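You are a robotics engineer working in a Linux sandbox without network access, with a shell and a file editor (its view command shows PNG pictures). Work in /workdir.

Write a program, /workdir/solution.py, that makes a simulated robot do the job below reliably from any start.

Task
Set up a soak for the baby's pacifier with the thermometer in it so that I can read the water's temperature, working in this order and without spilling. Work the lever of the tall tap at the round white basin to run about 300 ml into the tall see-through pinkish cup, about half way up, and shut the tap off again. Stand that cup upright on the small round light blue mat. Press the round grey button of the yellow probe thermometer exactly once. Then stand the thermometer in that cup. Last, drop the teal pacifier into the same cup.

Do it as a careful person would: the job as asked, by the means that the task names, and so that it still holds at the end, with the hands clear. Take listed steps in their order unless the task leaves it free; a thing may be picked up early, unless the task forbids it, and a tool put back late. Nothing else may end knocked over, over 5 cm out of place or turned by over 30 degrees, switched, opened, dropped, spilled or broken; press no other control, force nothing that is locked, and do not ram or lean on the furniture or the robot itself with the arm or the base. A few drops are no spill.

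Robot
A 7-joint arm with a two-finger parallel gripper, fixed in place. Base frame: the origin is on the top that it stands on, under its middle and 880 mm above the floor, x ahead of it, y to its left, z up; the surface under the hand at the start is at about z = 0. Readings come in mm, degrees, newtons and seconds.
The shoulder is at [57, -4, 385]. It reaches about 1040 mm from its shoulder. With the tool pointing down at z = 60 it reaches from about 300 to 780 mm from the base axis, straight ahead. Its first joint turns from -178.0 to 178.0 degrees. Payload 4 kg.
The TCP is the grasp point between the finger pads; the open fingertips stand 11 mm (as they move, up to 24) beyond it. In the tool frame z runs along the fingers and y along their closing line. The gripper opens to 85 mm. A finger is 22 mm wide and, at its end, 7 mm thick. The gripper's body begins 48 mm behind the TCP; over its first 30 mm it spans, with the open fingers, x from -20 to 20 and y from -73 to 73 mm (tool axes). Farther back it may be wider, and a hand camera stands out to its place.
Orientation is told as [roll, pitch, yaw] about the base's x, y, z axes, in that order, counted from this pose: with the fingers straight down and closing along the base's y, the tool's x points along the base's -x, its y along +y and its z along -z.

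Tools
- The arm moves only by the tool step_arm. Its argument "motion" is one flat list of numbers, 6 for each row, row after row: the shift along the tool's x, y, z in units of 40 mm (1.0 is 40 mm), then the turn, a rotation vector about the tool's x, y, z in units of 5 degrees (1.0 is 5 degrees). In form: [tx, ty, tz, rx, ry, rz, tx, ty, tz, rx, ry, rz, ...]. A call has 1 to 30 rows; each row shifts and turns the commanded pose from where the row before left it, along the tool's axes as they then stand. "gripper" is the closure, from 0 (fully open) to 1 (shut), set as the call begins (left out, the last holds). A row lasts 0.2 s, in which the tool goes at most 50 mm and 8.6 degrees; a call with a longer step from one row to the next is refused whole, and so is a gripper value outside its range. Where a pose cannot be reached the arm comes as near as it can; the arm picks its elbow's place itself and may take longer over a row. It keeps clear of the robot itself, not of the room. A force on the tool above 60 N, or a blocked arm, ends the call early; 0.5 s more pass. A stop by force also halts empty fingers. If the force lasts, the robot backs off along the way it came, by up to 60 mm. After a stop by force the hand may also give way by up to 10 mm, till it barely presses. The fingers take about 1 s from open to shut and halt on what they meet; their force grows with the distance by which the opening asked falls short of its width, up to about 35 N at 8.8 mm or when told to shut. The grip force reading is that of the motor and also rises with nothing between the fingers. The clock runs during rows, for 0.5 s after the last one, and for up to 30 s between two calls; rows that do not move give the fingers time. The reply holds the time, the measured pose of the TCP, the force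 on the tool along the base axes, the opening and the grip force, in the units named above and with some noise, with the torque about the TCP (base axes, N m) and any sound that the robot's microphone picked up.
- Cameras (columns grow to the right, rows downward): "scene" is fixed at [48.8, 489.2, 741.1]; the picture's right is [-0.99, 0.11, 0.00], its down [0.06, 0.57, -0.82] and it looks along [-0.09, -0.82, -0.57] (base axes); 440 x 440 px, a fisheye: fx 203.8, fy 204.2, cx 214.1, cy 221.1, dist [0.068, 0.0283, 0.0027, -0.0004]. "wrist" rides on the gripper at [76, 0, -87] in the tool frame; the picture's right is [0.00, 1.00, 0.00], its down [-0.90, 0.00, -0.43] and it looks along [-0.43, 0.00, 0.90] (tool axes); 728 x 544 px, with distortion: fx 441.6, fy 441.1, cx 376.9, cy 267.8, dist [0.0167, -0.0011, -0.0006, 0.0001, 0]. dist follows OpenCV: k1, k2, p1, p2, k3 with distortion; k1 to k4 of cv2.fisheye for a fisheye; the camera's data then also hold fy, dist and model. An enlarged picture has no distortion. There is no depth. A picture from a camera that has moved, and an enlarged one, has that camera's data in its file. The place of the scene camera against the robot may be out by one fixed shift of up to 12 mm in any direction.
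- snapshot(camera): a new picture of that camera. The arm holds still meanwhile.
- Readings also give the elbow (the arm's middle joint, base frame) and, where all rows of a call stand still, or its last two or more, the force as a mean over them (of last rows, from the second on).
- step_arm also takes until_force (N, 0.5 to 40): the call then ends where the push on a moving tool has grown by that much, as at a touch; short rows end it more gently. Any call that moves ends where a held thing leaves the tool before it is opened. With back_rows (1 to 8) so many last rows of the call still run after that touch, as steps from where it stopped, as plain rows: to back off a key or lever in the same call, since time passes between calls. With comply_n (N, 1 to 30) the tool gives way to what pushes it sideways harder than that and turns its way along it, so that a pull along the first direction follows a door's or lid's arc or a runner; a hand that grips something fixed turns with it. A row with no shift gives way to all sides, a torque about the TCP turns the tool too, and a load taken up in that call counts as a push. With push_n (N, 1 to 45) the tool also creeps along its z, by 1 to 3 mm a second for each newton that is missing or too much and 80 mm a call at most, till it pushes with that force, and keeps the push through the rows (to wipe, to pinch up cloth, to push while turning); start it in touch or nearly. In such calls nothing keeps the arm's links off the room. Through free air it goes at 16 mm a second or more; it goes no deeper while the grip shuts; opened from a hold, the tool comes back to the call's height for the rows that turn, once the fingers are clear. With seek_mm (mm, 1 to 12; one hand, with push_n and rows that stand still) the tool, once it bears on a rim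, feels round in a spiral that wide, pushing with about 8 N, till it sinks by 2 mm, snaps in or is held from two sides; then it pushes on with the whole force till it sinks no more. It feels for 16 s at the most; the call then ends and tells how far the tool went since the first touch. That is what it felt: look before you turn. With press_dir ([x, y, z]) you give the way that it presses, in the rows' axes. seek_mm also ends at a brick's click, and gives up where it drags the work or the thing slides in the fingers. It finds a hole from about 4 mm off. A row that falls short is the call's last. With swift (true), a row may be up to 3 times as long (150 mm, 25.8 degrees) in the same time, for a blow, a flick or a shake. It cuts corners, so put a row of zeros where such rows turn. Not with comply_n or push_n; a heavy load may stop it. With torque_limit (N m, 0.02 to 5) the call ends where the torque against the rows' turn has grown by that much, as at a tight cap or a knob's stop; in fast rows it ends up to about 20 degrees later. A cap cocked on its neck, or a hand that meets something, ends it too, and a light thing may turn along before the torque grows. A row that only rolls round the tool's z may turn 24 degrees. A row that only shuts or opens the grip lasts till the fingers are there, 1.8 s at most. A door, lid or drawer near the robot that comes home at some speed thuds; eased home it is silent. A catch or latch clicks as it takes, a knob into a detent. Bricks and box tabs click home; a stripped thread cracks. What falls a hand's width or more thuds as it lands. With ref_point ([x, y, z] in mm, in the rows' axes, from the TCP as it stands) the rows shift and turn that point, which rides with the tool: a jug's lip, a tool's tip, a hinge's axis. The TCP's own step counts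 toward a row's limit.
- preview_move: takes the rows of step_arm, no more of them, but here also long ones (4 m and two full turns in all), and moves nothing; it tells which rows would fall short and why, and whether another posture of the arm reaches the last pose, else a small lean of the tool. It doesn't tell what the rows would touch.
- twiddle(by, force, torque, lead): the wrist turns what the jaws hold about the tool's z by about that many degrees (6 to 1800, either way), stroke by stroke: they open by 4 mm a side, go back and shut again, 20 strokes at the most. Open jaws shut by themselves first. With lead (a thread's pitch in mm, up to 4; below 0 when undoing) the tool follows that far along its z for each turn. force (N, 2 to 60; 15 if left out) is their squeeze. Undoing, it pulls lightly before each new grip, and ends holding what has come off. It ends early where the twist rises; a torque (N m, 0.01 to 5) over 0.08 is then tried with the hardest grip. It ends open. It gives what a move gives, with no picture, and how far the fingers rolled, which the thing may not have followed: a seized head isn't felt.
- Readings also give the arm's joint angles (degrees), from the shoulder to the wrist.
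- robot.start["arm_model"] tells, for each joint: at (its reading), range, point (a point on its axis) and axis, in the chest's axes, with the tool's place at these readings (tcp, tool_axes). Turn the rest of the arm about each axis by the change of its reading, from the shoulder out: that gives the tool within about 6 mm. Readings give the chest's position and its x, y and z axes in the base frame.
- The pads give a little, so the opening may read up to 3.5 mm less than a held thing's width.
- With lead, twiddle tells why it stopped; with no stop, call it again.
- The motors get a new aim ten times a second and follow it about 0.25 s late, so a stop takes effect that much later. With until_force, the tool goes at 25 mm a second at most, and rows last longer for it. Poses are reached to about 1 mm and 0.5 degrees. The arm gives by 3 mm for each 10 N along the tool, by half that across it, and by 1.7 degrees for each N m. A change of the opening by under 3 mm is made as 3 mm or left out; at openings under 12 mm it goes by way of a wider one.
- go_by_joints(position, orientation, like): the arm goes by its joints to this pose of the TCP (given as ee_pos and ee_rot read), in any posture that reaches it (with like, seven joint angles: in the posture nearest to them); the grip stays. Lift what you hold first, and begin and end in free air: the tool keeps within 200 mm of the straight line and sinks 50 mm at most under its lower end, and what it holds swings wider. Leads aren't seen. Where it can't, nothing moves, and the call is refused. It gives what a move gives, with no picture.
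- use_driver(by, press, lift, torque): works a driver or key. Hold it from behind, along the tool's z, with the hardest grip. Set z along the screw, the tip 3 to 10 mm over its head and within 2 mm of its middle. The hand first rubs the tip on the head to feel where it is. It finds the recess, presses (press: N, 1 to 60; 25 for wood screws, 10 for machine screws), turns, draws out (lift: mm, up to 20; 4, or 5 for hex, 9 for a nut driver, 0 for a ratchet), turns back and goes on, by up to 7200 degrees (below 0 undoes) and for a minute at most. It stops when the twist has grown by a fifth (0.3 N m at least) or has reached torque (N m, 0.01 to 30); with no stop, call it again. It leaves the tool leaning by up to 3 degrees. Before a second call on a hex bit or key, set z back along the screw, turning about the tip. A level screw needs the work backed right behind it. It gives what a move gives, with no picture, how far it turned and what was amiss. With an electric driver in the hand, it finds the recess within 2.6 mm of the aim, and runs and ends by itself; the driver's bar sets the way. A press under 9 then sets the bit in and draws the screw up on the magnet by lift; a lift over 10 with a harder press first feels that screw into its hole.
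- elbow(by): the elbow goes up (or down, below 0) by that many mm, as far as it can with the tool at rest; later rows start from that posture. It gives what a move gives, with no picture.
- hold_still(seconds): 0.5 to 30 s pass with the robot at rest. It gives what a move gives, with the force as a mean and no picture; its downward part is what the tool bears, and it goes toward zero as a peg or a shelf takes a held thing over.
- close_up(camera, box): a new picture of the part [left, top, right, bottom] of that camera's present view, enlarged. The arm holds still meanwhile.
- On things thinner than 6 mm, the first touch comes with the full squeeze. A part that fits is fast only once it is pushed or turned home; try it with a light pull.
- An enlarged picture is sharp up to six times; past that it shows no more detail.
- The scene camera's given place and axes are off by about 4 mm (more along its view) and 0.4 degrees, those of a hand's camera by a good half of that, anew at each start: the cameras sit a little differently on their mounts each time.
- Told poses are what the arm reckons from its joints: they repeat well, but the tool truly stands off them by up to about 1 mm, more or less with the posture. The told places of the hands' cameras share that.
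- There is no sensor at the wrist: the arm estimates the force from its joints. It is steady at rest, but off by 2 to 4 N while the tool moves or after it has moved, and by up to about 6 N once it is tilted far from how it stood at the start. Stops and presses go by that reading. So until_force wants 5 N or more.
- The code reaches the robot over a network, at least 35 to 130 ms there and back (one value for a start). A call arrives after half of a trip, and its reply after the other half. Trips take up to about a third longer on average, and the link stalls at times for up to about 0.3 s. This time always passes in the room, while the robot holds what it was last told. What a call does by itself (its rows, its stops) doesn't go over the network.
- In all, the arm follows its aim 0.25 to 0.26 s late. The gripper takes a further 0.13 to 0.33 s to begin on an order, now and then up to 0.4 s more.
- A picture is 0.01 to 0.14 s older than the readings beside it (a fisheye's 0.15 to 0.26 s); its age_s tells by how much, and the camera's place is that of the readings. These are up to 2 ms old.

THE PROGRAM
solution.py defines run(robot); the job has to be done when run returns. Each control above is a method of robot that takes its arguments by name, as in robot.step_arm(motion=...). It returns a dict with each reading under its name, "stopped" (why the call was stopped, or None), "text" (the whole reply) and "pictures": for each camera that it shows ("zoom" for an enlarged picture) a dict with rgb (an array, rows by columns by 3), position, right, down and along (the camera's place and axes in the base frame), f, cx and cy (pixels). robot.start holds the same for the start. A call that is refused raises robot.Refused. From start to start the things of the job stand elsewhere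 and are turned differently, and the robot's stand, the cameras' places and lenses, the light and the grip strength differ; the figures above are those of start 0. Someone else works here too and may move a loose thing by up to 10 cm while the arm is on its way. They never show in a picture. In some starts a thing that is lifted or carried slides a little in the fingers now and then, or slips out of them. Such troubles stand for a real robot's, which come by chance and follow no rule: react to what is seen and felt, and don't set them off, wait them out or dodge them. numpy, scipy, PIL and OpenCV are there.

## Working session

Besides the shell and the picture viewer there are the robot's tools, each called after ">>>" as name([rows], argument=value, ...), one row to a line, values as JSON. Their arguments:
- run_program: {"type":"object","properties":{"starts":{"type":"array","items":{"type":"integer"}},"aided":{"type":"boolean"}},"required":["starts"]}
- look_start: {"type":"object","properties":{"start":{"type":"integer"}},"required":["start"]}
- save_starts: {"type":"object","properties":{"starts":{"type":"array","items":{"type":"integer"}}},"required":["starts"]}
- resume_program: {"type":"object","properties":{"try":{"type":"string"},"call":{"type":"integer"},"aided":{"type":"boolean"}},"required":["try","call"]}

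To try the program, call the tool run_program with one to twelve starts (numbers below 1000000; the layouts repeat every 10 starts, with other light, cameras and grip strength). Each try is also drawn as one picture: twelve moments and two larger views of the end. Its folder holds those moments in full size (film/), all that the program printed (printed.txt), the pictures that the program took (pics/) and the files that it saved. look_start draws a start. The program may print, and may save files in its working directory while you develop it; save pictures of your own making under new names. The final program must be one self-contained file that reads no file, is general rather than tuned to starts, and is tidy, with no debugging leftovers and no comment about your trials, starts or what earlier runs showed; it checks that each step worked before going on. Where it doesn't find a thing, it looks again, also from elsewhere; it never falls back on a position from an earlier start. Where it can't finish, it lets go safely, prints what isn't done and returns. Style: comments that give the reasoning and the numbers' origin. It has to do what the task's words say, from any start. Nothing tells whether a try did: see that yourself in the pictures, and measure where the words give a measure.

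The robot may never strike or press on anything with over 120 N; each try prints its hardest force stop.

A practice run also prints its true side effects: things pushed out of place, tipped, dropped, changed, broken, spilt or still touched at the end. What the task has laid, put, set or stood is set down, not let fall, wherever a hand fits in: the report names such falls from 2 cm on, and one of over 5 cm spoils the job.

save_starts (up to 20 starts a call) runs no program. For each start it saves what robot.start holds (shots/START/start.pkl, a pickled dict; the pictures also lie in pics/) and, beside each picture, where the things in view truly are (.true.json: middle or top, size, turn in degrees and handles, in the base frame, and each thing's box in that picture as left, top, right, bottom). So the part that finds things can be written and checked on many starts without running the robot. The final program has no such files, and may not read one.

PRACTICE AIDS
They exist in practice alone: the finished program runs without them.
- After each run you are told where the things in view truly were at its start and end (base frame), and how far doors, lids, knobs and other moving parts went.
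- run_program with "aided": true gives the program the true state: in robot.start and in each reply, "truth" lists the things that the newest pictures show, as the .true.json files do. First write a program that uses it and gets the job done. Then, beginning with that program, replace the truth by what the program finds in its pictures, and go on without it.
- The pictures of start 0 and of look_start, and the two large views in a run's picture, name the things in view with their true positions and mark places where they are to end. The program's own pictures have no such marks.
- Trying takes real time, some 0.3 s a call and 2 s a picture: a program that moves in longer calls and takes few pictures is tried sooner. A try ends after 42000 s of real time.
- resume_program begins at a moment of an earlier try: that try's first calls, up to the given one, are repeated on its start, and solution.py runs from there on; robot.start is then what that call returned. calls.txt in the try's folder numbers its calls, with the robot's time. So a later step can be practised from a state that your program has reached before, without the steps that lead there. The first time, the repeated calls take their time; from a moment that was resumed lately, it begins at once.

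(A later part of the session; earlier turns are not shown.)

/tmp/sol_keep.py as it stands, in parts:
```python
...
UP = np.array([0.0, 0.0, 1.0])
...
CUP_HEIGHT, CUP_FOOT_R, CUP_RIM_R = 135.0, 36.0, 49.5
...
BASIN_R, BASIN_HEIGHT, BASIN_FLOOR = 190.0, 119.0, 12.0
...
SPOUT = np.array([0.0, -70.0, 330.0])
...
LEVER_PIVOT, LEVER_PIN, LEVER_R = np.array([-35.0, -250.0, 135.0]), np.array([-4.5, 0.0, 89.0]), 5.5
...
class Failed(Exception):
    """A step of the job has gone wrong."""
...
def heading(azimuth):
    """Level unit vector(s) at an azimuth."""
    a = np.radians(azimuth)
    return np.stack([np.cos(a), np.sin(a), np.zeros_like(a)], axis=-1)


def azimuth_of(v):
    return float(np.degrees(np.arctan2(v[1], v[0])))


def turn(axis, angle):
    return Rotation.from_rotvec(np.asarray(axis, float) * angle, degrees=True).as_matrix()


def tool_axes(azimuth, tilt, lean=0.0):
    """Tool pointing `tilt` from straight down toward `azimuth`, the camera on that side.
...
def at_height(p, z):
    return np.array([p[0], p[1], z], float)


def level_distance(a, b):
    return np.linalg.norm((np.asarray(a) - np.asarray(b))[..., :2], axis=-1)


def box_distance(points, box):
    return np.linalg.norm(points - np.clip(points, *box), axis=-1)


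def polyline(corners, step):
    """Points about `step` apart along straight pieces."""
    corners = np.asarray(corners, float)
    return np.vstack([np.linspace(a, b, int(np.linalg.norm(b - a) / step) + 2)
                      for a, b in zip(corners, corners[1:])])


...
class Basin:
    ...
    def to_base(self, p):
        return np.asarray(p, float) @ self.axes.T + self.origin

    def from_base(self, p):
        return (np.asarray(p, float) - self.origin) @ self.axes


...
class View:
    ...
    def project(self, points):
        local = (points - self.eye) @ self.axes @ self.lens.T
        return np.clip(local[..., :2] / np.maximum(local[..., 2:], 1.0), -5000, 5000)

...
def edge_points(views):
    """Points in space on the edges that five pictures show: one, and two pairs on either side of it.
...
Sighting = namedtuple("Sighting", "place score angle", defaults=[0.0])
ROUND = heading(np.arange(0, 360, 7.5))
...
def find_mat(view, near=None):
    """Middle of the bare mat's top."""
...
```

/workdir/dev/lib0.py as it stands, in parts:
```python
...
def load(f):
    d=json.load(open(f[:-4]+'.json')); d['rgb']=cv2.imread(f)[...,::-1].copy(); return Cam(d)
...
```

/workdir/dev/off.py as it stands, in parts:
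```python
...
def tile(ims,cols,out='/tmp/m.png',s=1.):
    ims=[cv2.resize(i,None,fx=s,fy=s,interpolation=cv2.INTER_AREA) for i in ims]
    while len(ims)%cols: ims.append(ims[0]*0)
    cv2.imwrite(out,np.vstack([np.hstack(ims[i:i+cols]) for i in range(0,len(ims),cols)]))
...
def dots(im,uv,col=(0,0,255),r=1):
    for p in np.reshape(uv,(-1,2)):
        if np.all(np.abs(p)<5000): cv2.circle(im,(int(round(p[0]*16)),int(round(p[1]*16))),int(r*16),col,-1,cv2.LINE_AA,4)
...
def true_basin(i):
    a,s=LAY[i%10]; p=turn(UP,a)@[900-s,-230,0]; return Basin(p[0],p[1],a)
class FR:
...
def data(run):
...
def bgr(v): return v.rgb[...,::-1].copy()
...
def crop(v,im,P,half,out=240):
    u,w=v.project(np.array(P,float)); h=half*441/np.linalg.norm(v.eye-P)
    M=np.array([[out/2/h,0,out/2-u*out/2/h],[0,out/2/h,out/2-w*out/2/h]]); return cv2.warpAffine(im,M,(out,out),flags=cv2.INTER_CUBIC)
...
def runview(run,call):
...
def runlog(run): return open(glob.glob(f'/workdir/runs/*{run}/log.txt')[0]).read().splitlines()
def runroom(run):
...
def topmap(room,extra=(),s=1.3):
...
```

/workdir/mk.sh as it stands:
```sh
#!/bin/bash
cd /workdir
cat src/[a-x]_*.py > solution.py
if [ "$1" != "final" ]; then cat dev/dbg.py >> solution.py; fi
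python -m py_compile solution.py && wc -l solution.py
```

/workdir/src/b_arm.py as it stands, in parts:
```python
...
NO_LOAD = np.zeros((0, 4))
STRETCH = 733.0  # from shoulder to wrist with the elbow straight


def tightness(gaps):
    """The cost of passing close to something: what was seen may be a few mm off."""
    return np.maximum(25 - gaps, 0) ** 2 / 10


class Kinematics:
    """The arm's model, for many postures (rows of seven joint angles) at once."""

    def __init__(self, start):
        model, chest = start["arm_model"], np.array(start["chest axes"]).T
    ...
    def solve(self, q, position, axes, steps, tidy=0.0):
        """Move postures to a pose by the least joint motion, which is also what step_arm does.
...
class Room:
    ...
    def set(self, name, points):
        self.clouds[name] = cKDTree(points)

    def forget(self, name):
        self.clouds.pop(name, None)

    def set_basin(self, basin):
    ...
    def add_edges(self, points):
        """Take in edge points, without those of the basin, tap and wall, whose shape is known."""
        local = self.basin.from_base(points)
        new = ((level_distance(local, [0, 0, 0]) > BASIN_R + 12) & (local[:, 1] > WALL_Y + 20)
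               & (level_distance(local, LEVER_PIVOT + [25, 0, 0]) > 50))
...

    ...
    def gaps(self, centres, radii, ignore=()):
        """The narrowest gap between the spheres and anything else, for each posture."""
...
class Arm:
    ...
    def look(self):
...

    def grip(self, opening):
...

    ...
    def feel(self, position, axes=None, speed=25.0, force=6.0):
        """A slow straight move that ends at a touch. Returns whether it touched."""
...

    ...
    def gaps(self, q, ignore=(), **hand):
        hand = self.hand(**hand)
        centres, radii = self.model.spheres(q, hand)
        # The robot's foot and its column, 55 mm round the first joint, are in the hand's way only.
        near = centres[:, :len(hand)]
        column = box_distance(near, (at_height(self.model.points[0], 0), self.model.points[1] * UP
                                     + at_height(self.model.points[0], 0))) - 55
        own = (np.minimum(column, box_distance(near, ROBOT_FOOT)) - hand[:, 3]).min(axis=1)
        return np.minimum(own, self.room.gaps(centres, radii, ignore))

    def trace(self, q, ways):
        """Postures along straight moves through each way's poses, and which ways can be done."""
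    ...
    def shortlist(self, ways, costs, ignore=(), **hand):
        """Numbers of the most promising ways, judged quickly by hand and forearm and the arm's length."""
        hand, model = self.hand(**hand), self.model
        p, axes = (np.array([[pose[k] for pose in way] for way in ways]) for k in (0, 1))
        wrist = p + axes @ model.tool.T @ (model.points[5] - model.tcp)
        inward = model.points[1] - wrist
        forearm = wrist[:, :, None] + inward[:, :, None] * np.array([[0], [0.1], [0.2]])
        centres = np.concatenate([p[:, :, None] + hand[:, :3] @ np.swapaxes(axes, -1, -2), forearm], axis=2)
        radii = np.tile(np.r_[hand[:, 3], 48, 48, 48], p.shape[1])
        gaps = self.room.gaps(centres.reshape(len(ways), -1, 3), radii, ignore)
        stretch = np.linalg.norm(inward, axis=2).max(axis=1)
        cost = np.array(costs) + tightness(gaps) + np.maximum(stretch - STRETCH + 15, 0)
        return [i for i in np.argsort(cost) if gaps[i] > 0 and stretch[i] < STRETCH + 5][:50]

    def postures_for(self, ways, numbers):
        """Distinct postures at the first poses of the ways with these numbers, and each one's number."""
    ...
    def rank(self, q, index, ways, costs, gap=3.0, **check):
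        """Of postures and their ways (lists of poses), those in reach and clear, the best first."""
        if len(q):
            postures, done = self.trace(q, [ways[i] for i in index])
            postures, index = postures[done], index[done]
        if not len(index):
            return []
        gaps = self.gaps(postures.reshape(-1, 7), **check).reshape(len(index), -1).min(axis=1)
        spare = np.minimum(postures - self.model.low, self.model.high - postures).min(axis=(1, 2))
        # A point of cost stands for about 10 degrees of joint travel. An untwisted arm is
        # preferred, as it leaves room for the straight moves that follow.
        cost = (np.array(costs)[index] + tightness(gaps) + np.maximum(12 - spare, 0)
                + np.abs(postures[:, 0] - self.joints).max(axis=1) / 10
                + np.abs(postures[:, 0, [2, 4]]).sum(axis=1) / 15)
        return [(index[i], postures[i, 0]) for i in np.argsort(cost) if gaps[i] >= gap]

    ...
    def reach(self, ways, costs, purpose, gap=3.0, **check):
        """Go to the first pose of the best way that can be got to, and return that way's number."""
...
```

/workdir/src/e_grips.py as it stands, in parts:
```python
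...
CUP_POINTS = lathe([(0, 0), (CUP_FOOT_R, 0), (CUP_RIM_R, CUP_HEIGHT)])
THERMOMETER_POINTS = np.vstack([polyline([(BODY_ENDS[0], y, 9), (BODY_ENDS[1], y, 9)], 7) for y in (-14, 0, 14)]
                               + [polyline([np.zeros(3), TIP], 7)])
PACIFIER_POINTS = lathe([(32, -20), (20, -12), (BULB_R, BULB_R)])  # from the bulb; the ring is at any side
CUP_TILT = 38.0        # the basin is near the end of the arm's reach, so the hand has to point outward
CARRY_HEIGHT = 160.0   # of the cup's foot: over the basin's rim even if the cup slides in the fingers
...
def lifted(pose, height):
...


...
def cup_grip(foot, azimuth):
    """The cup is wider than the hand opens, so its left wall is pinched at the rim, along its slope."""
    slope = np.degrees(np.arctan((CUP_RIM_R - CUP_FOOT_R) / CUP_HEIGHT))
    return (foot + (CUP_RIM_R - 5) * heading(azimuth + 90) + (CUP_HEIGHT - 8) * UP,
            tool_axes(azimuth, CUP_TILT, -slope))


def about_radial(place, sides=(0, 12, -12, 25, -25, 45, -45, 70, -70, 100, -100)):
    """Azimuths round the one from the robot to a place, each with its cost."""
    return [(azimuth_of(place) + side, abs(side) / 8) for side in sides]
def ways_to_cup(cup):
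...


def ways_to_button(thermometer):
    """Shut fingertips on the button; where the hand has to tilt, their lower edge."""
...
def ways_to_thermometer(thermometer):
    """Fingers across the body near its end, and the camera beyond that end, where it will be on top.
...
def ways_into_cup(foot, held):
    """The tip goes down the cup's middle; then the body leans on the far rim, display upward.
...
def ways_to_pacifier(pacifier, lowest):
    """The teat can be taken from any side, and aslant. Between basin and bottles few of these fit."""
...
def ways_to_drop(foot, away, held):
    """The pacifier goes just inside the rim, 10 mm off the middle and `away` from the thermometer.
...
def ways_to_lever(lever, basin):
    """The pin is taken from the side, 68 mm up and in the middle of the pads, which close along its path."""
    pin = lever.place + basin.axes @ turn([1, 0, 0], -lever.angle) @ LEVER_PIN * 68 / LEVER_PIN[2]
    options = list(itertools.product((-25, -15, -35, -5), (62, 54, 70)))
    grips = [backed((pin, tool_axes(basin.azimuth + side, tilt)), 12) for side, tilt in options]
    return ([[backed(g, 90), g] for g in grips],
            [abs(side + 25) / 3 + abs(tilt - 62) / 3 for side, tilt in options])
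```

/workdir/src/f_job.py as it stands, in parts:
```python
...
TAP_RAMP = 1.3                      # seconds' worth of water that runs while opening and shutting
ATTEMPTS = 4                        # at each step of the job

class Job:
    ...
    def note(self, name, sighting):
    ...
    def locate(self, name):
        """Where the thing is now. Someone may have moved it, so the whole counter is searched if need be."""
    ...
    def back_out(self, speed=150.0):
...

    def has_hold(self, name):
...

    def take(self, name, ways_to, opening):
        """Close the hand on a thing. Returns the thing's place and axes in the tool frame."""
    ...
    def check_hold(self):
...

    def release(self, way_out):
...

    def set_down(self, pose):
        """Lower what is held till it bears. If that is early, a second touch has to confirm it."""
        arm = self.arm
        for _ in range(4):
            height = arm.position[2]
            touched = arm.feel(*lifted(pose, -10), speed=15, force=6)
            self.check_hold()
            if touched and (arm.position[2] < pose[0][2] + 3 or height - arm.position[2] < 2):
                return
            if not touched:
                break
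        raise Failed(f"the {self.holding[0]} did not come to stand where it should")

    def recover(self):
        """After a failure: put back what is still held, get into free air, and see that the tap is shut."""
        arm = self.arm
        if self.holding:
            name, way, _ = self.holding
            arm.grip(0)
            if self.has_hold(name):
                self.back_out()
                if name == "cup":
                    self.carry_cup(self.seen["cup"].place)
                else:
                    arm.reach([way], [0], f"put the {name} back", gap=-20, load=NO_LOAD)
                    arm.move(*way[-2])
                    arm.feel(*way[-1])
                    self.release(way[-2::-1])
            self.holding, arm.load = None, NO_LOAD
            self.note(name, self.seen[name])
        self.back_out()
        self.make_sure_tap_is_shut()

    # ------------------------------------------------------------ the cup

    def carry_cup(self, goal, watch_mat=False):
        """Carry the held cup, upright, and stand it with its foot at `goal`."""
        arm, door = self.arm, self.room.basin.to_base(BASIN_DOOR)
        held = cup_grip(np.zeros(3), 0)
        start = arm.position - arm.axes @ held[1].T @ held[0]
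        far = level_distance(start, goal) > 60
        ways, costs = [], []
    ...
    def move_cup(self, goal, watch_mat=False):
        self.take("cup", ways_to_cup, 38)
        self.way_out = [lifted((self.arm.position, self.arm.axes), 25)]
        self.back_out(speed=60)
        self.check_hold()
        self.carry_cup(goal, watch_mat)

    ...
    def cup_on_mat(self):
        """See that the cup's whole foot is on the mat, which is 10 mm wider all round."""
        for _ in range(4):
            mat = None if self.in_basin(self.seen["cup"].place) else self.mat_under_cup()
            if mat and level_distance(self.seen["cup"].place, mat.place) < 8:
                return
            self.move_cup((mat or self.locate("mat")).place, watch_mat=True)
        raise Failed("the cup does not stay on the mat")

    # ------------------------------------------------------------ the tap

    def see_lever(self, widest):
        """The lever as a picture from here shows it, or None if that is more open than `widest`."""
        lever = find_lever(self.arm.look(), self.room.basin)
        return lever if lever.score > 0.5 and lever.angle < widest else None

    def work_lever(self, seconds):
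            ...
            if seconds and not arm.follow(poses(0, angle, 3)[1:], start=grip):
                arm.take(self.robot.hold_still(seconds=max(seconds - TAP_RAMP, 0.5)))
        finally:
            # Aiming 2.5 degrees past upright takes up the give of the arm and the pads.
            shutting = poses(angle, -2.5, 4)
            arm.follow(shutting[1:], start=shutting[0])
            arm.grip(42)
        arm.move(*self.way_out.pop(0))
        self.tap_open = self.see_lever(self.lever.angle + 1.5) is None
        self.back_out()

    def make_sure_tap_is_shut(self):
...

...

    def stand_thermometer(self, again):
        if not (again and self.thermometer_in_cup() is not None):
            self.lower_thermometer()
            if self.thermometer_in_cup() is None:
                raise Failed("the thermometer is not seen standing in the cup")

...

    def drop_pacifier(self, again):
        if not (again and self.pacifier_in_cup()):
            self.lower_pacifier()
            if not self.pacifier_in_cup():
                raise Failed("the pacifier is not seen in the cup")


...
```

View /tmp/m.png

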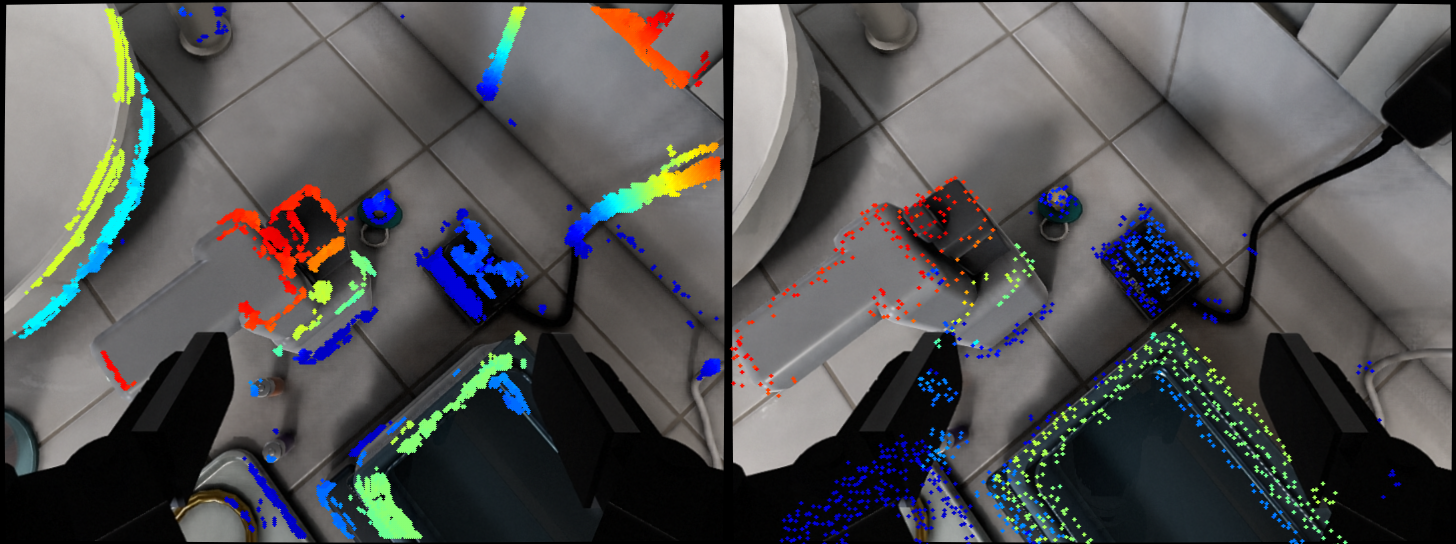

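```bash
cd /workdir; cat > dev/m4.py <<'E'
exec(open('/workdir/dev/off.py').read())
ims=[]
for run,cs in (('019_start113',(179,194)),('018_start103',None)):
    if cs is None:
        L=runlog(run); k=[i for i,l in enumerate(L) if '> drop_pacifier' in l][0]
        print('\n'.join(l[:150] for l in L[k:k+45] if 'go_b' in l or 'step' in l or 'reach' in l))
        cs=[int(l[1:4]) for l in L[k:] if 'find_pacifier' in l][:2]
    b=true_basin(3)
    for c in cs:
        v=runview(run,c); im=bgr(v)
        for z,col in ((0,(0,0,255)),(110,(0,255,0))):
            dots(im,v.project(b.to_base(polyline([(-322.5,-133,z),(-322.5,-208,z),(-247.5,-208,z),(-247.5,-133,z)],3))),col,1)
        ims.append(im)
tile(ims,2)
E
python dev/m4.py
```

```text
[171  328.8]    go_b   p [681.5  91.6 257.2] w 85.1 F [-0.5 -0.9 -1.4] q [ 26  37  18  91   4  29 -32] 
[171  328.8] < reach look at [768.  69.  15.] way 19 of 90 cost 15.0 gap [29.] cpu 0.3
[173  335.4]    go_b   p [768.1  78.2  80.6] w 85.1 F [0.6 1.6 1.3] q [ 11  82   5  19   5  82 -16] 
[174  337.2]    step 2 {'gripper': 0.6235294117647059} p [768.2  78.4  80. ] w 31.5 F [0.3 1.3 0.4]  
[174  337.2] < reach the pacifier way 1212 of 2520 cost 2.4 gap [27.] cpu 2.0
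[176  338.8]    step 1  p [767.3  77.7  80.1] w 31.5 F [ 2.1  1.6 -1.3]  
[177  341.2]    step 9 {'until_force': 8} p [767.1  72.2  39.6] w 31.5 F [0.5 0.7 1. ]  
[178  342.8]    step 2 {'gripper': 1.0} p [766.8  71.9  38.8] w 11.6 F [ 2.4 -0.3 -0.2]  
[179  343.6]    step 1  p [766.6  71.8  47. ] w 13.7 F [ 0.5 -0.9 -1.8]  
[180  344.6]    step 2  p [767.5  78.4  80.7] w 11.6 F [-1.6  0.  -2.2]  
[181  347.3]    go_b   p [780.8 218.7 223.8] w 11.6 F [-0.4 -0.3 -0.9] q [ 27  57  10  55  10  49 -18] 
[182  351.0]    go_b   p [443.7 310.9 304.2] w 11.6 F [ 1.1  0.  -2.9] q [ 43  15   2 119   7  16 -12] 
[182  351.0] < reach look at [528. 370.  66.] way 6 of 90 cost 8.0 gap [60.] cpu 0.4
[184  353.5]    go_b   p [437.1 305.1 270.8] w 11.6 F [-2.5  1.2  0. ] q [ 50  18  11 130  -1  -6  -5] 
[184  353.5] < reach look at [527. 368. 104.] way 12 of 90 cost 16.7 gap [60.] cpu 0.4
[186  357.2]    go_b   p [489.3 341.4 297.8] w 11.6 F [-1.2  1.1 -2.2] q [39 27  1 95  1 41 -4] 
[186  357.2] < reach look at [527. 368. 104.] way 0 of 90 cost 0.0 gap [60.] cpu 0.3
[188  359.0]    go_b   p [514.6 362.  262.3] w 11.6 F [ 0.8  0.9 -0.6] q [47 34  6 90 11 42 -7] 
[188  359.0] < reach the cup way 71 of 90 cost 14.7 gap [55.] cpu 0.4
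[189  363.6]    step 20 {'until_force': 7} p [513.5 361.8 163.9] w 11.6 F [0.1 2.4 1.3]  
[190  365.1]    step 2 {'gripper': 0.6235294117647059} p [513.5 361.7 164. ] w 31.5 F [0.2 2.4 1.5]  
[191  366.9]    step 6  p [515.5 362.7 263.9] w 31.5 F [-0.1  0.3 -2.7]  
```

View /tmp/m.png

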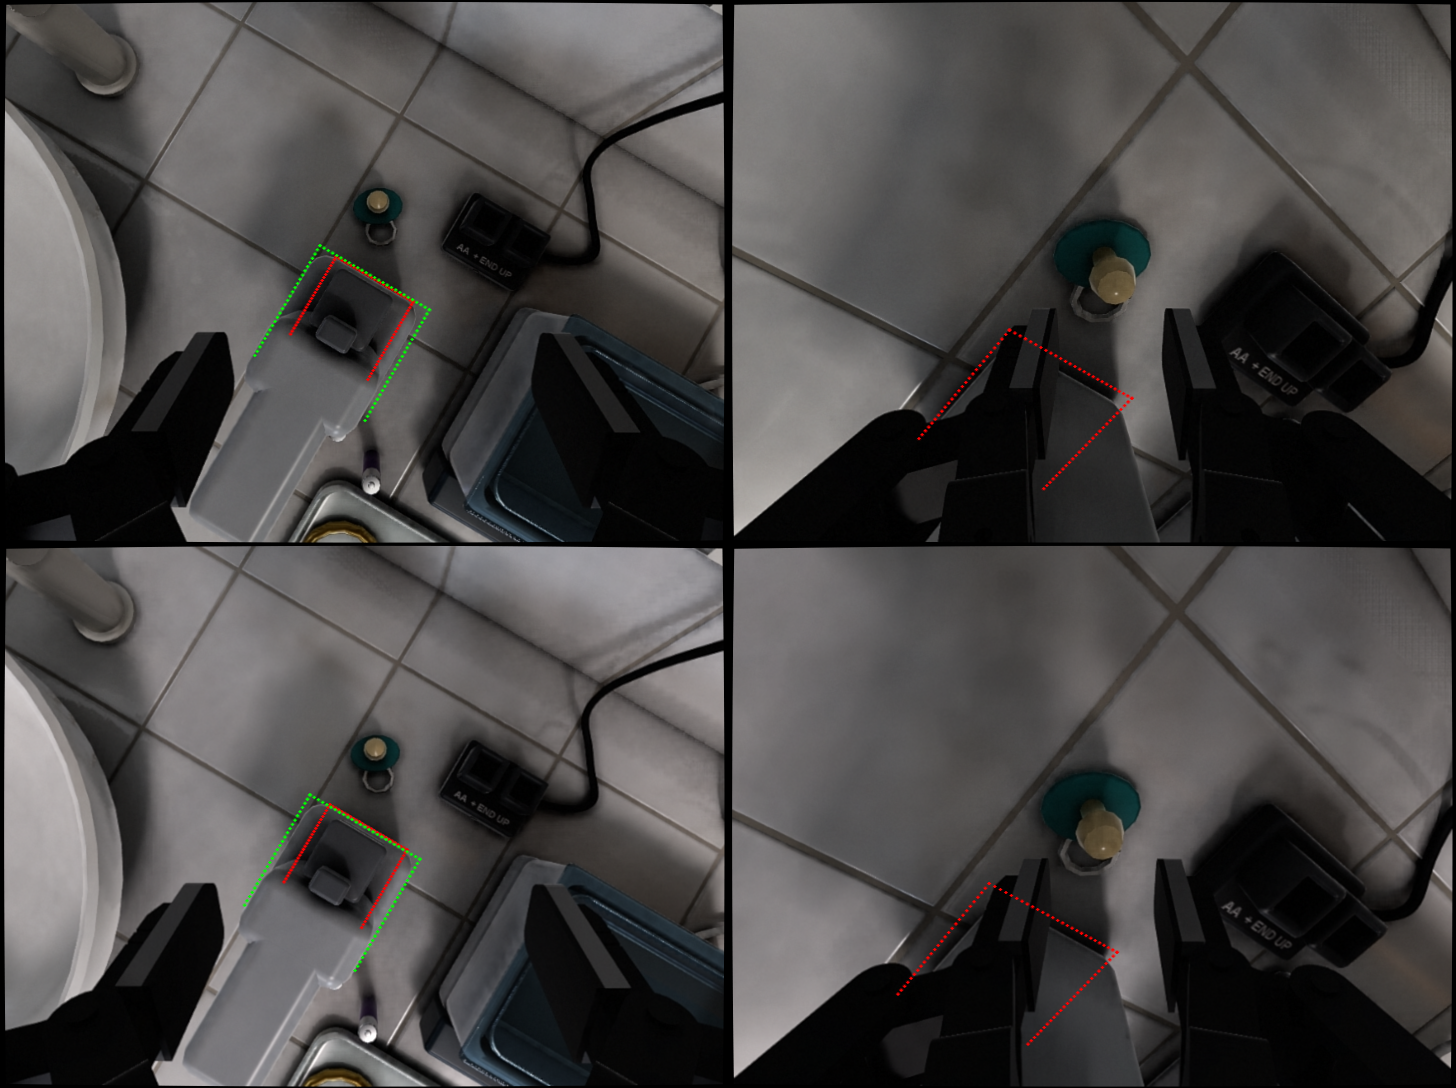

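```bash
cd /workdir; for d in runs/01[789]_*; do echo $d $(grep -o "heard.*" $d/log.txt | cut -c1-50 | sort | uniq -c | tr '\n' ';'); done
python - <<'E'
import re
def sub(f,a,b):
    s=open(f).read(); assert s.count(a)==1,(f,a,s.count(a)); open(f,'w').write(s.replace(a,b))
B,G,J='src/b_arm.py','src/e_grips.py','src/f_job.py'
sub(B,'''STRETCH = 733.0  # from shoulder to wrist with the elbow straight
''','''STRETCH = 733.0  # from shoulder to wrist with the elbow straight
''')
sub(B,'''    return np.maximum(25 - gaps, 0) ** 2 / 10
''','''    return np.maximum(25 - gaps, 0) ** 2 / 10


def strain(stretch):
    """The cost of reaching far: with the elbow bent by under 40 degrees the shoulder sags and lags."""
    return np.maximum(stretch - STRETCH * np.cos(np.radians(40 / 2)), 0) / 3
''')
sub(B,"tightness(gaps) + np.maximum(stretch - STRETCH + 15, 0)","tightness(gaps) + strain(stretch)")
sub(B,'''        cost = (np.array(costs)[index] + tightness(gaps) + np.maximum(12 - spare, 0)
''','''        stretch = STRETCH * np.cos(np.radians(postures[..., 3].min(axis=1) / 2))
        cost = (np.array(costs)[index] + tightness(gaps) + strain(stretch) + np.maximum(12 - spare, 0)
''')
sub(B,'''        near = centres[:, :len(hand)]
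        column = box_distance(near, (at_height(self.model.points[0], 0), self.model.points[1] * UP
                                     + at_height(self.model.points[0], 0))) - 55
''','''        near, first_joint = centres[:, :len(hand)], self.model.points[0]
        column = box_distance(near, [at_height(first_joint, z) for z in (0, self.model.points[1][2])]) - 55
''')
sub(G,'CUP_TILT = 38.0        # the basin is near the end of the arm\'s reach, so the hand has to point outward',
      'CUP_TILT = 48.0        # the spout is up to 950 away: pointing outward keeps the elbow bent by 45')
sub(G,'''    """The cup is wider than the hand opens, so its left wall is pinched at the rim, along its slope."""
    slope = np.degrees(np.arctan((CUP_RIM_R - CUP_FOOT_R) / CUP_HEIGHT))
    return (foot + (CUP_RIM_R - 5) * heading(azimuth + 90) + (CUP_HEIGHT - 8) * UP,
            tool_axes(azimuth, CUP_TILT, -slope))
''','''    """The cup is wider than the hand opens, so its left wall is pinched at the rim, along its slope.

    The inner pad spans a chord 6 mm inside the rim, and its middle is 4 mm ahead of the TCP.
    """
    slope = np.degrees(np.arctan((CUP_RIM_R - CUP_FOOT_R) / CUP_HEIGHT))
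    return (foot + (CUP_RIM_R - 6) * heading(azimuth + 90) - 4 * heading(azimuth) + (CUP_HEIGHT - 8) * UP,
            tool_axes(azimuth, CUP_TILT, -slope))
''')
sub(G,'''    """The pin is taken from the side, 68 mm up and in the middle of the pads, which close along its path."""
''','''    """The pin is taken from the side, 68 mm up and in the middle of the pads, which close along its path.

    From 25 degrees to the front, the camera sees the pin clear of the riser.
    """
''')
sub(G,"[abs(side + 25) / 3 + abs(tilt - 62) / 3 for side, tilt in options]","[1.5 * abs(side + 25) + abs(tilt - 62) / 2 for side, tilt in options]")
s=open(J).read()
a=s.index('    def recover(self):'); b=s.index('    # ------------------------------------------------------------ the cup')
s=s[:a]+'''    def put_back(self):
        """Lay what is held where it was taken from."""
        arm, (name, way, _) = self.arm, self.holding
        self.back_out()
        if name == "cup":
            return self.carry_cup(self.seen["cup"].place)
        arm.reach([way], [0], f"put the {name} back", gap=-20, load=NO_LOAD)
        arm.feel(*way[-1])
        self.release([way[0], arm.entry])

    def recover(self):
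        """After a failure: put back what is still held, get into free air, and see that the tap is shut."""
        arm = self.arm
        if self.holding:
            name = self.holding[0]
            try:
                arm.grip(0)
                self.check_hold()
                self.put_back()
            except Failed:
                if self.holding and self.has_hold(name):  # no way back, so straight down till it bears
                    arm.feel(at_height(arm.position, 20))
                    self.release([lifted((arm.position, arm.axes), 60)])
            self.holding, arm.load = None, NO_LOAD
            self.note(name, self.seen[name])
        self.back_out()
        self.make_sure_tap_is_shut()

'''+s[b:]
open(J,'w').write(s)
sub(J,"        self.tap_open = self.see_lever(self.lever.angle + 1.5) is None\n",
"""        # A lever that has been pressed home a second time need only look shut within that error.
        self.tap_open = self.see_lever(self.lever.angle + 1.5 if seconds else 4.5) is None
""")
sub(J,"ATTEMPTS = 4                        # at each step of the job","ATTEMPTS = 6                        # at each step of the job")
sub(J,'''        self.take("cup", ways_to_cup, 38)
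''','''        self.take("cup", ways_to_cup, 38)
        if "thermometer" not in self.seen:  # it stands in the cup and goes along
            self.room.forget("thermometer")
''')
sub(J,'''        raise Failed("the cup does not stay on the mat")
''','''        raise Failed("the cup does not stay on the mat")

    def cup_still_on_mat(self):
        """The cup's foot, by a fresh look."""
        foot = self.locate("cup").place
        if level_distance(foot, self.seen["mat"].place) > 14:  # the 8 allowed above, and a look's error
            raise Failed("the cup has left the mat")
        return foot
''')
s=open(J).read(); assert s.count('''        self.check_hold()
        foot = self.locate("cup").place
''')==2; open(J,'w').write(s.replace('''        self.check_hold()
        foot = self.locate("cup").place
''','''        self.check_hold()
        foot = self.cup_still_on_mat()
'''))
sub(J,'''    def stand_thermometer(self, again):
''','''    def stand_thermometer(self, again):
        if again:
            self.cup_on_mat()
''')
sub(J,'''    def drop_pacifier(self, again):
''','''    def drop_pacifier(self, again):
        if again:
            self.cup_on_mat()
''')
E
./mk.sh
cat > dev/plan3.py <<'E'
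exec(open('/workdir/dev/off.py').read())
E=pickle.load(open('/workdir/dev/E.pkl','rb'))
for i in E:
    if len(sys.argv)>1 and str(i) not in sys.argv[1:]: continue
    job=Job(FR(i)); room,arm=job.room,job.arm; b=true_basin(i); room.set_basin(b); room.floor=0
    for e in E[i][0]: room.add_edges(e)
    S=dict(zip(('thermometer','pacifier','cup','mat'),(Sighting(*s) for s in E[i][1:])))
    for n in S: job.note(n,S[n])
    out=[]
    def best(tag,wc,here=False,**ck):
        ways,costs=wc
        qi=(np.tile(arm.joints,(len(ways),1)),np.arange(len(ways))) if here else arm.postures_for(ways,arm.shortlist(ways,costs,**ck))
        R=arm.rank(*qi,ways,costs,**ck)
        if not R: out.append(tag+' NONE'); return None
        k,q=R[0]; P,_=arm.trace(q[None],[ways[k]]); g=arm.gaps(P[0],**ck).min()
        out.append('%s #%d c%.0f g%.0f e%.0f-%.0f'%(tag,k,costs[k],g,P[0,:,3].min(),P[0,:,3].max())); arm.joints=P[0,-1]; return ways[k]
    def carry(tag,goal,watch):
        w=best(tag,ways_to_cup(job.seen['cup']),opening=38,ignore=('cup',))
        if not w: return
        p,ax=w[-1]; th=job.seen['cup']; pts=(th.place+CUP_POINTS-p)@ax; pts=pts[np.unique(np.round(pts/22),axis=0,return_index=True)[1]]
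        arm.load=np.c_[pts,np.full(len(pts),8.)]; room.forget('cup'); arm.opening=10
        arm.position,arm.axes=p+25*UP,ax; arm.joints=arm.model.solve(arm.joints[None],arm.position,ax,8)[0][0]
        def choose(ways,costs,purpose): best('carry',(ways,costs),True); raise StopIteration
        arm.choose=choose
        try: job.carry_cup(goal,watch)
        except StopIteration: pass
        arm.load=NO_LOAD; job.note('cup',Sighting(goal,1))
    sp=at_height(b.to_base(SPOUT),12); carry('cup',sp,False)
    best('lever',ways_to_lever(Sighting(b.to_base(LEVER_PIVOT+[0,-3,0]),1),b),opening=42,ignore=('lever',))
    foot=S['mat'].place; carry('cupB',foot,True); carry('cupM',foot+[8,0,0],False)
    best('button',ways_to_button(S['thermometer']),opening=52,ignore=('thermometer','counter'))
    w=best('thermo',ways_to_thermometer(S['thermometer']),opening=52,ignore=('thermometer','counter'))
    if w:
        p,ax=w[-1]; th=S['thermometer']; held=ax.T@(th.place-p),ax.T@turn(UP,th.angle); room.forget('thermometer')
        w=best('into',ways_into_cup(foot,held),opening=52,load=NO_LOAD)
        if w: p,ax=w[2]; pts=p+(held[0]+THERMOMETER_POINTS@held[1].T)@ax.T; room.set('thermometer',pts); away=azimuth_of(foot-pts.mean(0))
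    w=best('paci',ways_to_pacifier(S['pacifier'],13),opening=32,ignore=('pacifier','counter'))
    if w:
        p,ax=w[-1]; th=S['pacifier']; held=ax.T@(th.place-p),ax.T@turn(UP,th.angle); room.forget('pacifier')
        best('drop',ways_to_drop(foot,away,held),opening=32,load=NO_LOAD)
    print(i,' | '.join(out))
E
python dev/plan3.py
```

```text
runs/017_start0 1 heard: click;
runs/018_start101 1 heard: click;
runs/018_start102
runs/018_start103 1 heard: click;
runs/018_start104 1 heard: click;
runs/018_start105 1 heard: click;
runs/019_start110 1 heard: click;
runs/019_start112
runs/019_start113 1 heard: click;
runs/019_start114
runs/019_start116 1 heard: click;
runs/019_start117
runs/019_start118 1 heard: click;
runs/019_start119
1723 solution.py
10 cup #0 c0 g60 e105-106 | carry #0 c0 g17 e53-106 | lever #0 c0 g14 e54-77 | cupB #0 c0 g25 e53-53 | carry #9 c3 g17 e53-128 | cupM #1 c2 g60 e129-130 | carry #0 c0 g17 e126-130 | button #0 c0 g18 e139-140 | thermo #0 c0 g17 e127-128 | into #6 c3 g19 e124-131 | paci #1170 c8 g20 e91-96 | drop #10 c4 g14 e109-113
1 cup #0 c0 g60 e124-124 | carry #0 c0 g17 e81-124 | lever #0 c0 g14 e78-96 | cupB #1 c2 g25 e82-82 | carry #24 c9 g15 e82-118 | cupM #2 c2 g53 e135-135 | carry #2 c2 g17 e134-135 | button #0 c0 g60 e120-120 | thermo #0 c0 g60 e118-119 | into #10 c6 g18 e120-123 | paci #1767 c6 g24 e106-107 | drop #45 c0 g12 e93-99
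2 cup #0 c0 g60 e110-111 | carry #0 c0 g17 e42-111 | lever #0 c0 g14 e38-67 | cupB #0 c0 g25 e41-42 | carry #6 c2 g14 e42-128 | cupM #0 c0 g60 e117-117 | carry #0 c0 g17 e117-117 | button #0 c0 g23 e139-140 | thermo #3 c11 g17 e138-139 | into #0 c0 g14 e120-133 | paci #1225 c4 g27 e94-97 | drop #80 c4 g13 e78-84
3 cup #1 c2 g60 e115-116 | carry #0 c0 g17 e66-116 | lever #0 c0 g14 e70-90 | cupB #0 c0 g25 e66-66 | carry #12 c3 g12 e66-129 | cupM #0 c0 g53 e122-122 | carry #2 c2 g8 e115-122 | button #0 c0 g15 e122-122 | thermo #0 c0 g14 e106-107 | into #4 c2 g19 e125-133 | paci #1142 c3 g13 e5-10 | drop #65 c10 g12 e59-66
14 cup #0 c0 g60 e90-90 | carry #0 c0 g17 e53-90 | lever #0 c0 g14 e54-78 | cupB #0 c0 g25 e53-53 | carry #18 c6 g17 e53-136 | cupM #4 c3 g60 e131-132 | carry #4 c3 g17 e131-132 | button #6 c3 g24 e132-132 | thermo #0 c0 g16 e131-131 | into #10 c6 g17 e128-131 | paci #1512 c8 g14 e35-43 | drop #70 c10 g12 e121-128
5 cup #0 c0 g60 e133-134 | carry #0 c0 g17 e51-134 | lever #0 c0 g14 e57-80 | cupB #0 c0 g25 e50-50 | carry #12 c3 g17 e50-125 | cupM #1 c2 g57 e119-120 | carry #0 c0 g17 e116-120 | button #0 c0 g20 e135-135 | thermo #0 c0 g19 e119-120 | into #0 c0 g18 e122-132 | paci #931 c4 g24 e106-107 | drop #75 c7 g14 e62-68
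6 cup #0 c0 g60 e116-117 | carry #0 c0 g17 e81-117 | lever #0 c0 g14 e78-96 | cupB #1 c2 g25 e82-82 | carry #24 c9 g12 e82-123 | cupM #4 c3 g60 e134-135 | carry #4 c3 g17 e134-135 | button #24 c6 g33 e135-135 | thermo #0 c0 g47 e135-136 | into #10 c6 g18 e129-131 | paci #2256 c9 g19 e75-75 | drop #50 c1 g14 e90-96
17 cup #6 c6 g60 e66-67 | carry #0 c0 g17 e50-82 | lever #0 c0 g14 e57-80 | cupB #0 c0 g25 e50-50 | carry NONE | cupM #1 c2 g36 e115-116 | carry NONE | button #0 c0 g15 e116-117 | thermo #0 c0 g12 e99-100 | into #0 c0 g18 e118-128 | paci #1707 c6 g14 e41-45 | drop #70 c10 g13 e55-61
8 cup #2 c2 g60 e136-137 | carry #0 c0 g17 e81-137 | lever #0 c0 g14 e78-96 | cupB #1 c2 g25 e82-83 | carry #21 c9 g6 e49-107 | cupM #1 c2 g60 e115-115 | carry #1 c2 g5 e113-115 | button #1 c10 g19 e137-137 | thermo #4 c26 g13 e136-137 | into #0 c0 g10 e116-129 | paci #1300 c5 g26 e111-115 | drop #85 c1 g13 e84-89
9 cup #6 c6 g60 e80-81 | carry #0 c0 g17 e53-88 | lever #0 c0 g14 e54-78 | cupB #0 c0 g25 e53-53 | carry NONE | cupM #0 c0 g28 e114-115 | carry NONE | button #0 c0 g60 e136-136 | thermo #0 c0 g60 e127-128 | into #0 c0 g19 e119-129 | paci #1429 c10 g17 e21-28 | drop #85 c1 g16 e59-65
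```

```bash
cd /workdir; cat > dev/m5.py <<'E'
exec(open('/workdir/dev/off.py').read())
E=pickle.load(open('/workdir/dev/E.pkl','rb'))
ims=[]
for i in (17,9,8,3):
    job=Job(FR(i)); room,arm=job.room,job.arm; b=true_basin(i); room.set_basin(b); room.floor=0
    for e in E[i][0]: room.add_edges(e)
    S=dict(zip(('thermometer','pacifier','cup','mat'),(Sighting(*s) for s in E[i][1:])))
    for n in S: job.note(n,S[n])
    foot=S['mat'].place; print(i,b.from_base(foot))
    for h in (0,25,80,156):
        P=foot+h*UP+CUP_POINTS
        print('  ',h,{n:(round(float(t.query(P)[0].min())), b.from_base(t.data[t.query(P)[1][t.query(P)[0].argmin()]]).round().tolist()) for n,t in room.clouds.items() if t.query(P)[0].min()<40 and n!='cup'})
    ims.append(topmap(room,[foot+CUP_RIM_R*ROUND],s=1.0)[150:800,150:900])
tile(ims,2)
E
python dev/m5.py
```

```text
17 [-232.6   45.1    4. ]
   0 {'basin': (4, [-184.0, 35.0, 116.0]), 'mat': (0, [-233.0, 45.0, 4.0])}
   25 {'basin': (5, [-184.0, 35.0, 116.0]), 'mat': (25, [-233.0, 45.0, 4.0])}
   80 {'basin': (11, [-184.0, 35.0, 116.0])}
   156 {}
9 [-236.2   22.     4. ]
   0 {'basin': (4, [-186.0, 14.0, 116.0]), 'clutter': (3, [-241.0, -17.0, 12.0]), 'mat': (0, [-236.0, 22.0, 4.0])}
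   25 {'basin': (6, [-186.0, 14.0, 116.0]), 'clutter': (17, [-241.0, -17.0, 12.0]), 'mat': (25, [-236.0, 22.0, 4.0])}
   80 {'basin': (11, [-186.0, 14.0, 116.0])}
   156 {}
8 [-93.8 226.8   4. ]
   0 {'basin': (12, [-68.0, 174.0, 116.0]), 'clutter': (5, [-102.0, 175.0, 118.0]), 'mat': (0, [-94.0, 227.0, 4.0])}
   25 {'basin': (14, [-75.0, 171.0, 116.0]), 'clutter': (8, [-102.0, 175.0, 118.0]), 'mat': (25, [-94.0, 227.0, 4.0])}
   80 {'basin': (19, [-75.0, 171.0, 116.0]), 'clutter': (13, [-102.0, 175.0, 118.0])}
   156 {}
3 [-220.9  117.5    4. ]
   0 {'basin': (16, [-165.0, 87.0, 116.0]), 'clutter': (3, [-190.0, 139.0, 4.0]), 'mat': (0, [-221.0, 118.0, 4.0])}
   25 {'basin': (18, [-165.0, 87.0, 116.0]), 'clutter': (17, [-235.0, 80.0, 13.0]), 'mat': (25, [-221.0, 118.0, 4.0])}
   80 {'basin': (24, [-165.0, 87.0, 116.0])}
   156 {}
```

View /tmp/m.png

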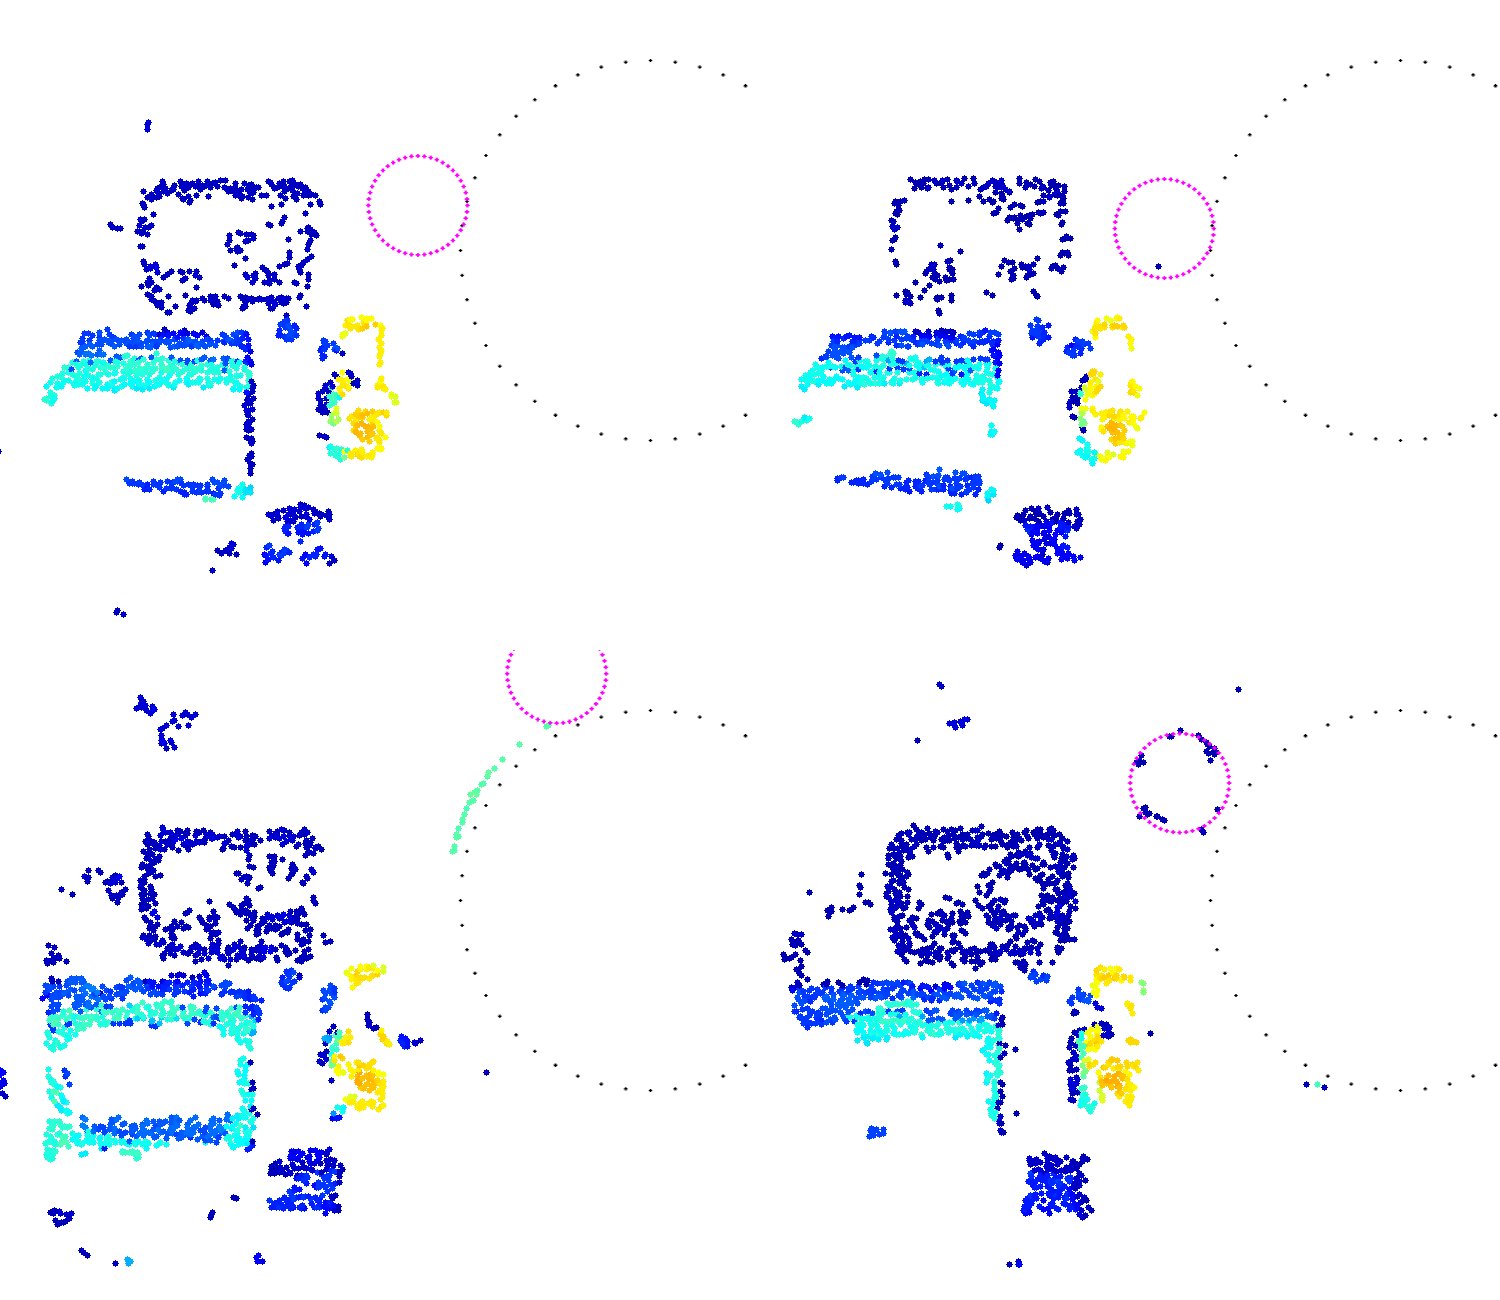

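```bash
cd /workdir; cat > dev/m6.py <<'E'
exec(open('/workdir/dev/off.py').read())
ims=[]
for run in ('019_start117','019_start119','019_start118'):
    room,V=runroom(run); b=room.basin
    P=np.vstack([edge_points([V[5*k+i] for i in (0,1,3,2,4)]) for k in range(2)]); L=b.from_base(P); r=np.hypot(L[:,0],L[:,1]); a=np.degrees(np.arctan2(L[:,1],L[:,0]))%360
    m=(r>165)&(r<215)&(a>100)&(a<200)
    print(run,b.origin,b.azimuth)
    for z0,z1 in ((20,60),(60,90),(90,105),(105,115),(115,130)):
        k=m&(L[:,2]>z0)&(L[:,2]<z1)
        if k.sum()>5: print('  z',z0,z1,k.sum(),np.percentile(r[k],[5,25,50,75,95]))
    mat=max((find_mat(v) for v in V),key=lambda s:s.score); print('  mat',mat.place,b.from_base(mat.place),level_distance(mat.place,b.origin))
    v=min(V,key=lambda v:level_distance(v.eye,mat.place)); im=bgr(v)
    dots(im,v.project(b.to_base(BASIN_R*heading(np.arange(0,360,2.))+119*UP)),(0,0,255),.7); dots(im,v.project(mat.place+115*UP+47.5*ROUND),(0,255,0),.7)
    ims.append(crop(v,im,mat.place+80*UP,130,500))
tile(ims,3)
E
python dev/m6.py
```

```text
019_start117 [797.8 471.2   0. ] 45.8
  z 20 60 34 [178.6 181.5 184.8 186.3 187.9]
  z 60 90 504 [172.8 181.4 183.9 186.5 190.7]
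  z 90 105 154 [172.1 178.7 181.4 188.1 192.1]
  z 105 115 1001 [183.5 186.7 188.7 191.5 195.3]
  z 115 130 195 [184.3 187.7 190.8 193.3 197.2]
  mat [603.2 340.6   4. ] [-229.3   48.4    4. ] 234.37434383833738
019_start119 [ 897.5 -226.8    0. ] 1.0
  z 20 60 49 [178.1 180.5 182.9 184.1 186.1]
  z 60 90 427 [176.5 179.8 182.9 185.6 189.8]
  z 90 105 109 [173.  175.1 178.9 181.5 190.7]
  z 105 115 744 [183.7 186.2 189.2 192.2 195.7]
  z 115 130 400 [184.6 187.4 189.4 191.4 194.6]
  mat [ 665.6 -204.     4. ] [-231.5   26.8    4. ] 233.00157219402968
019_start118 [ 798.8 -231.7    0. ] 1.1
  z 20 60 112 [177.7 179.8 181.8 185.3 188.1]
  z 60 90 341 [178.8 181.6 183.8 186.3 189.5]
  z 90 105 94 [178.  180.1 182.6 189.8 195.6]
  z 105 115 1063 [185.3 188.1 190.3 193.1 196.6]
  z 115 130 147 [187.7 189.8 191.3 193.2 195.8]
  mat [703.1  -4.    4. ] [-91.3 229.5   4. ] 246.98846050769578
```

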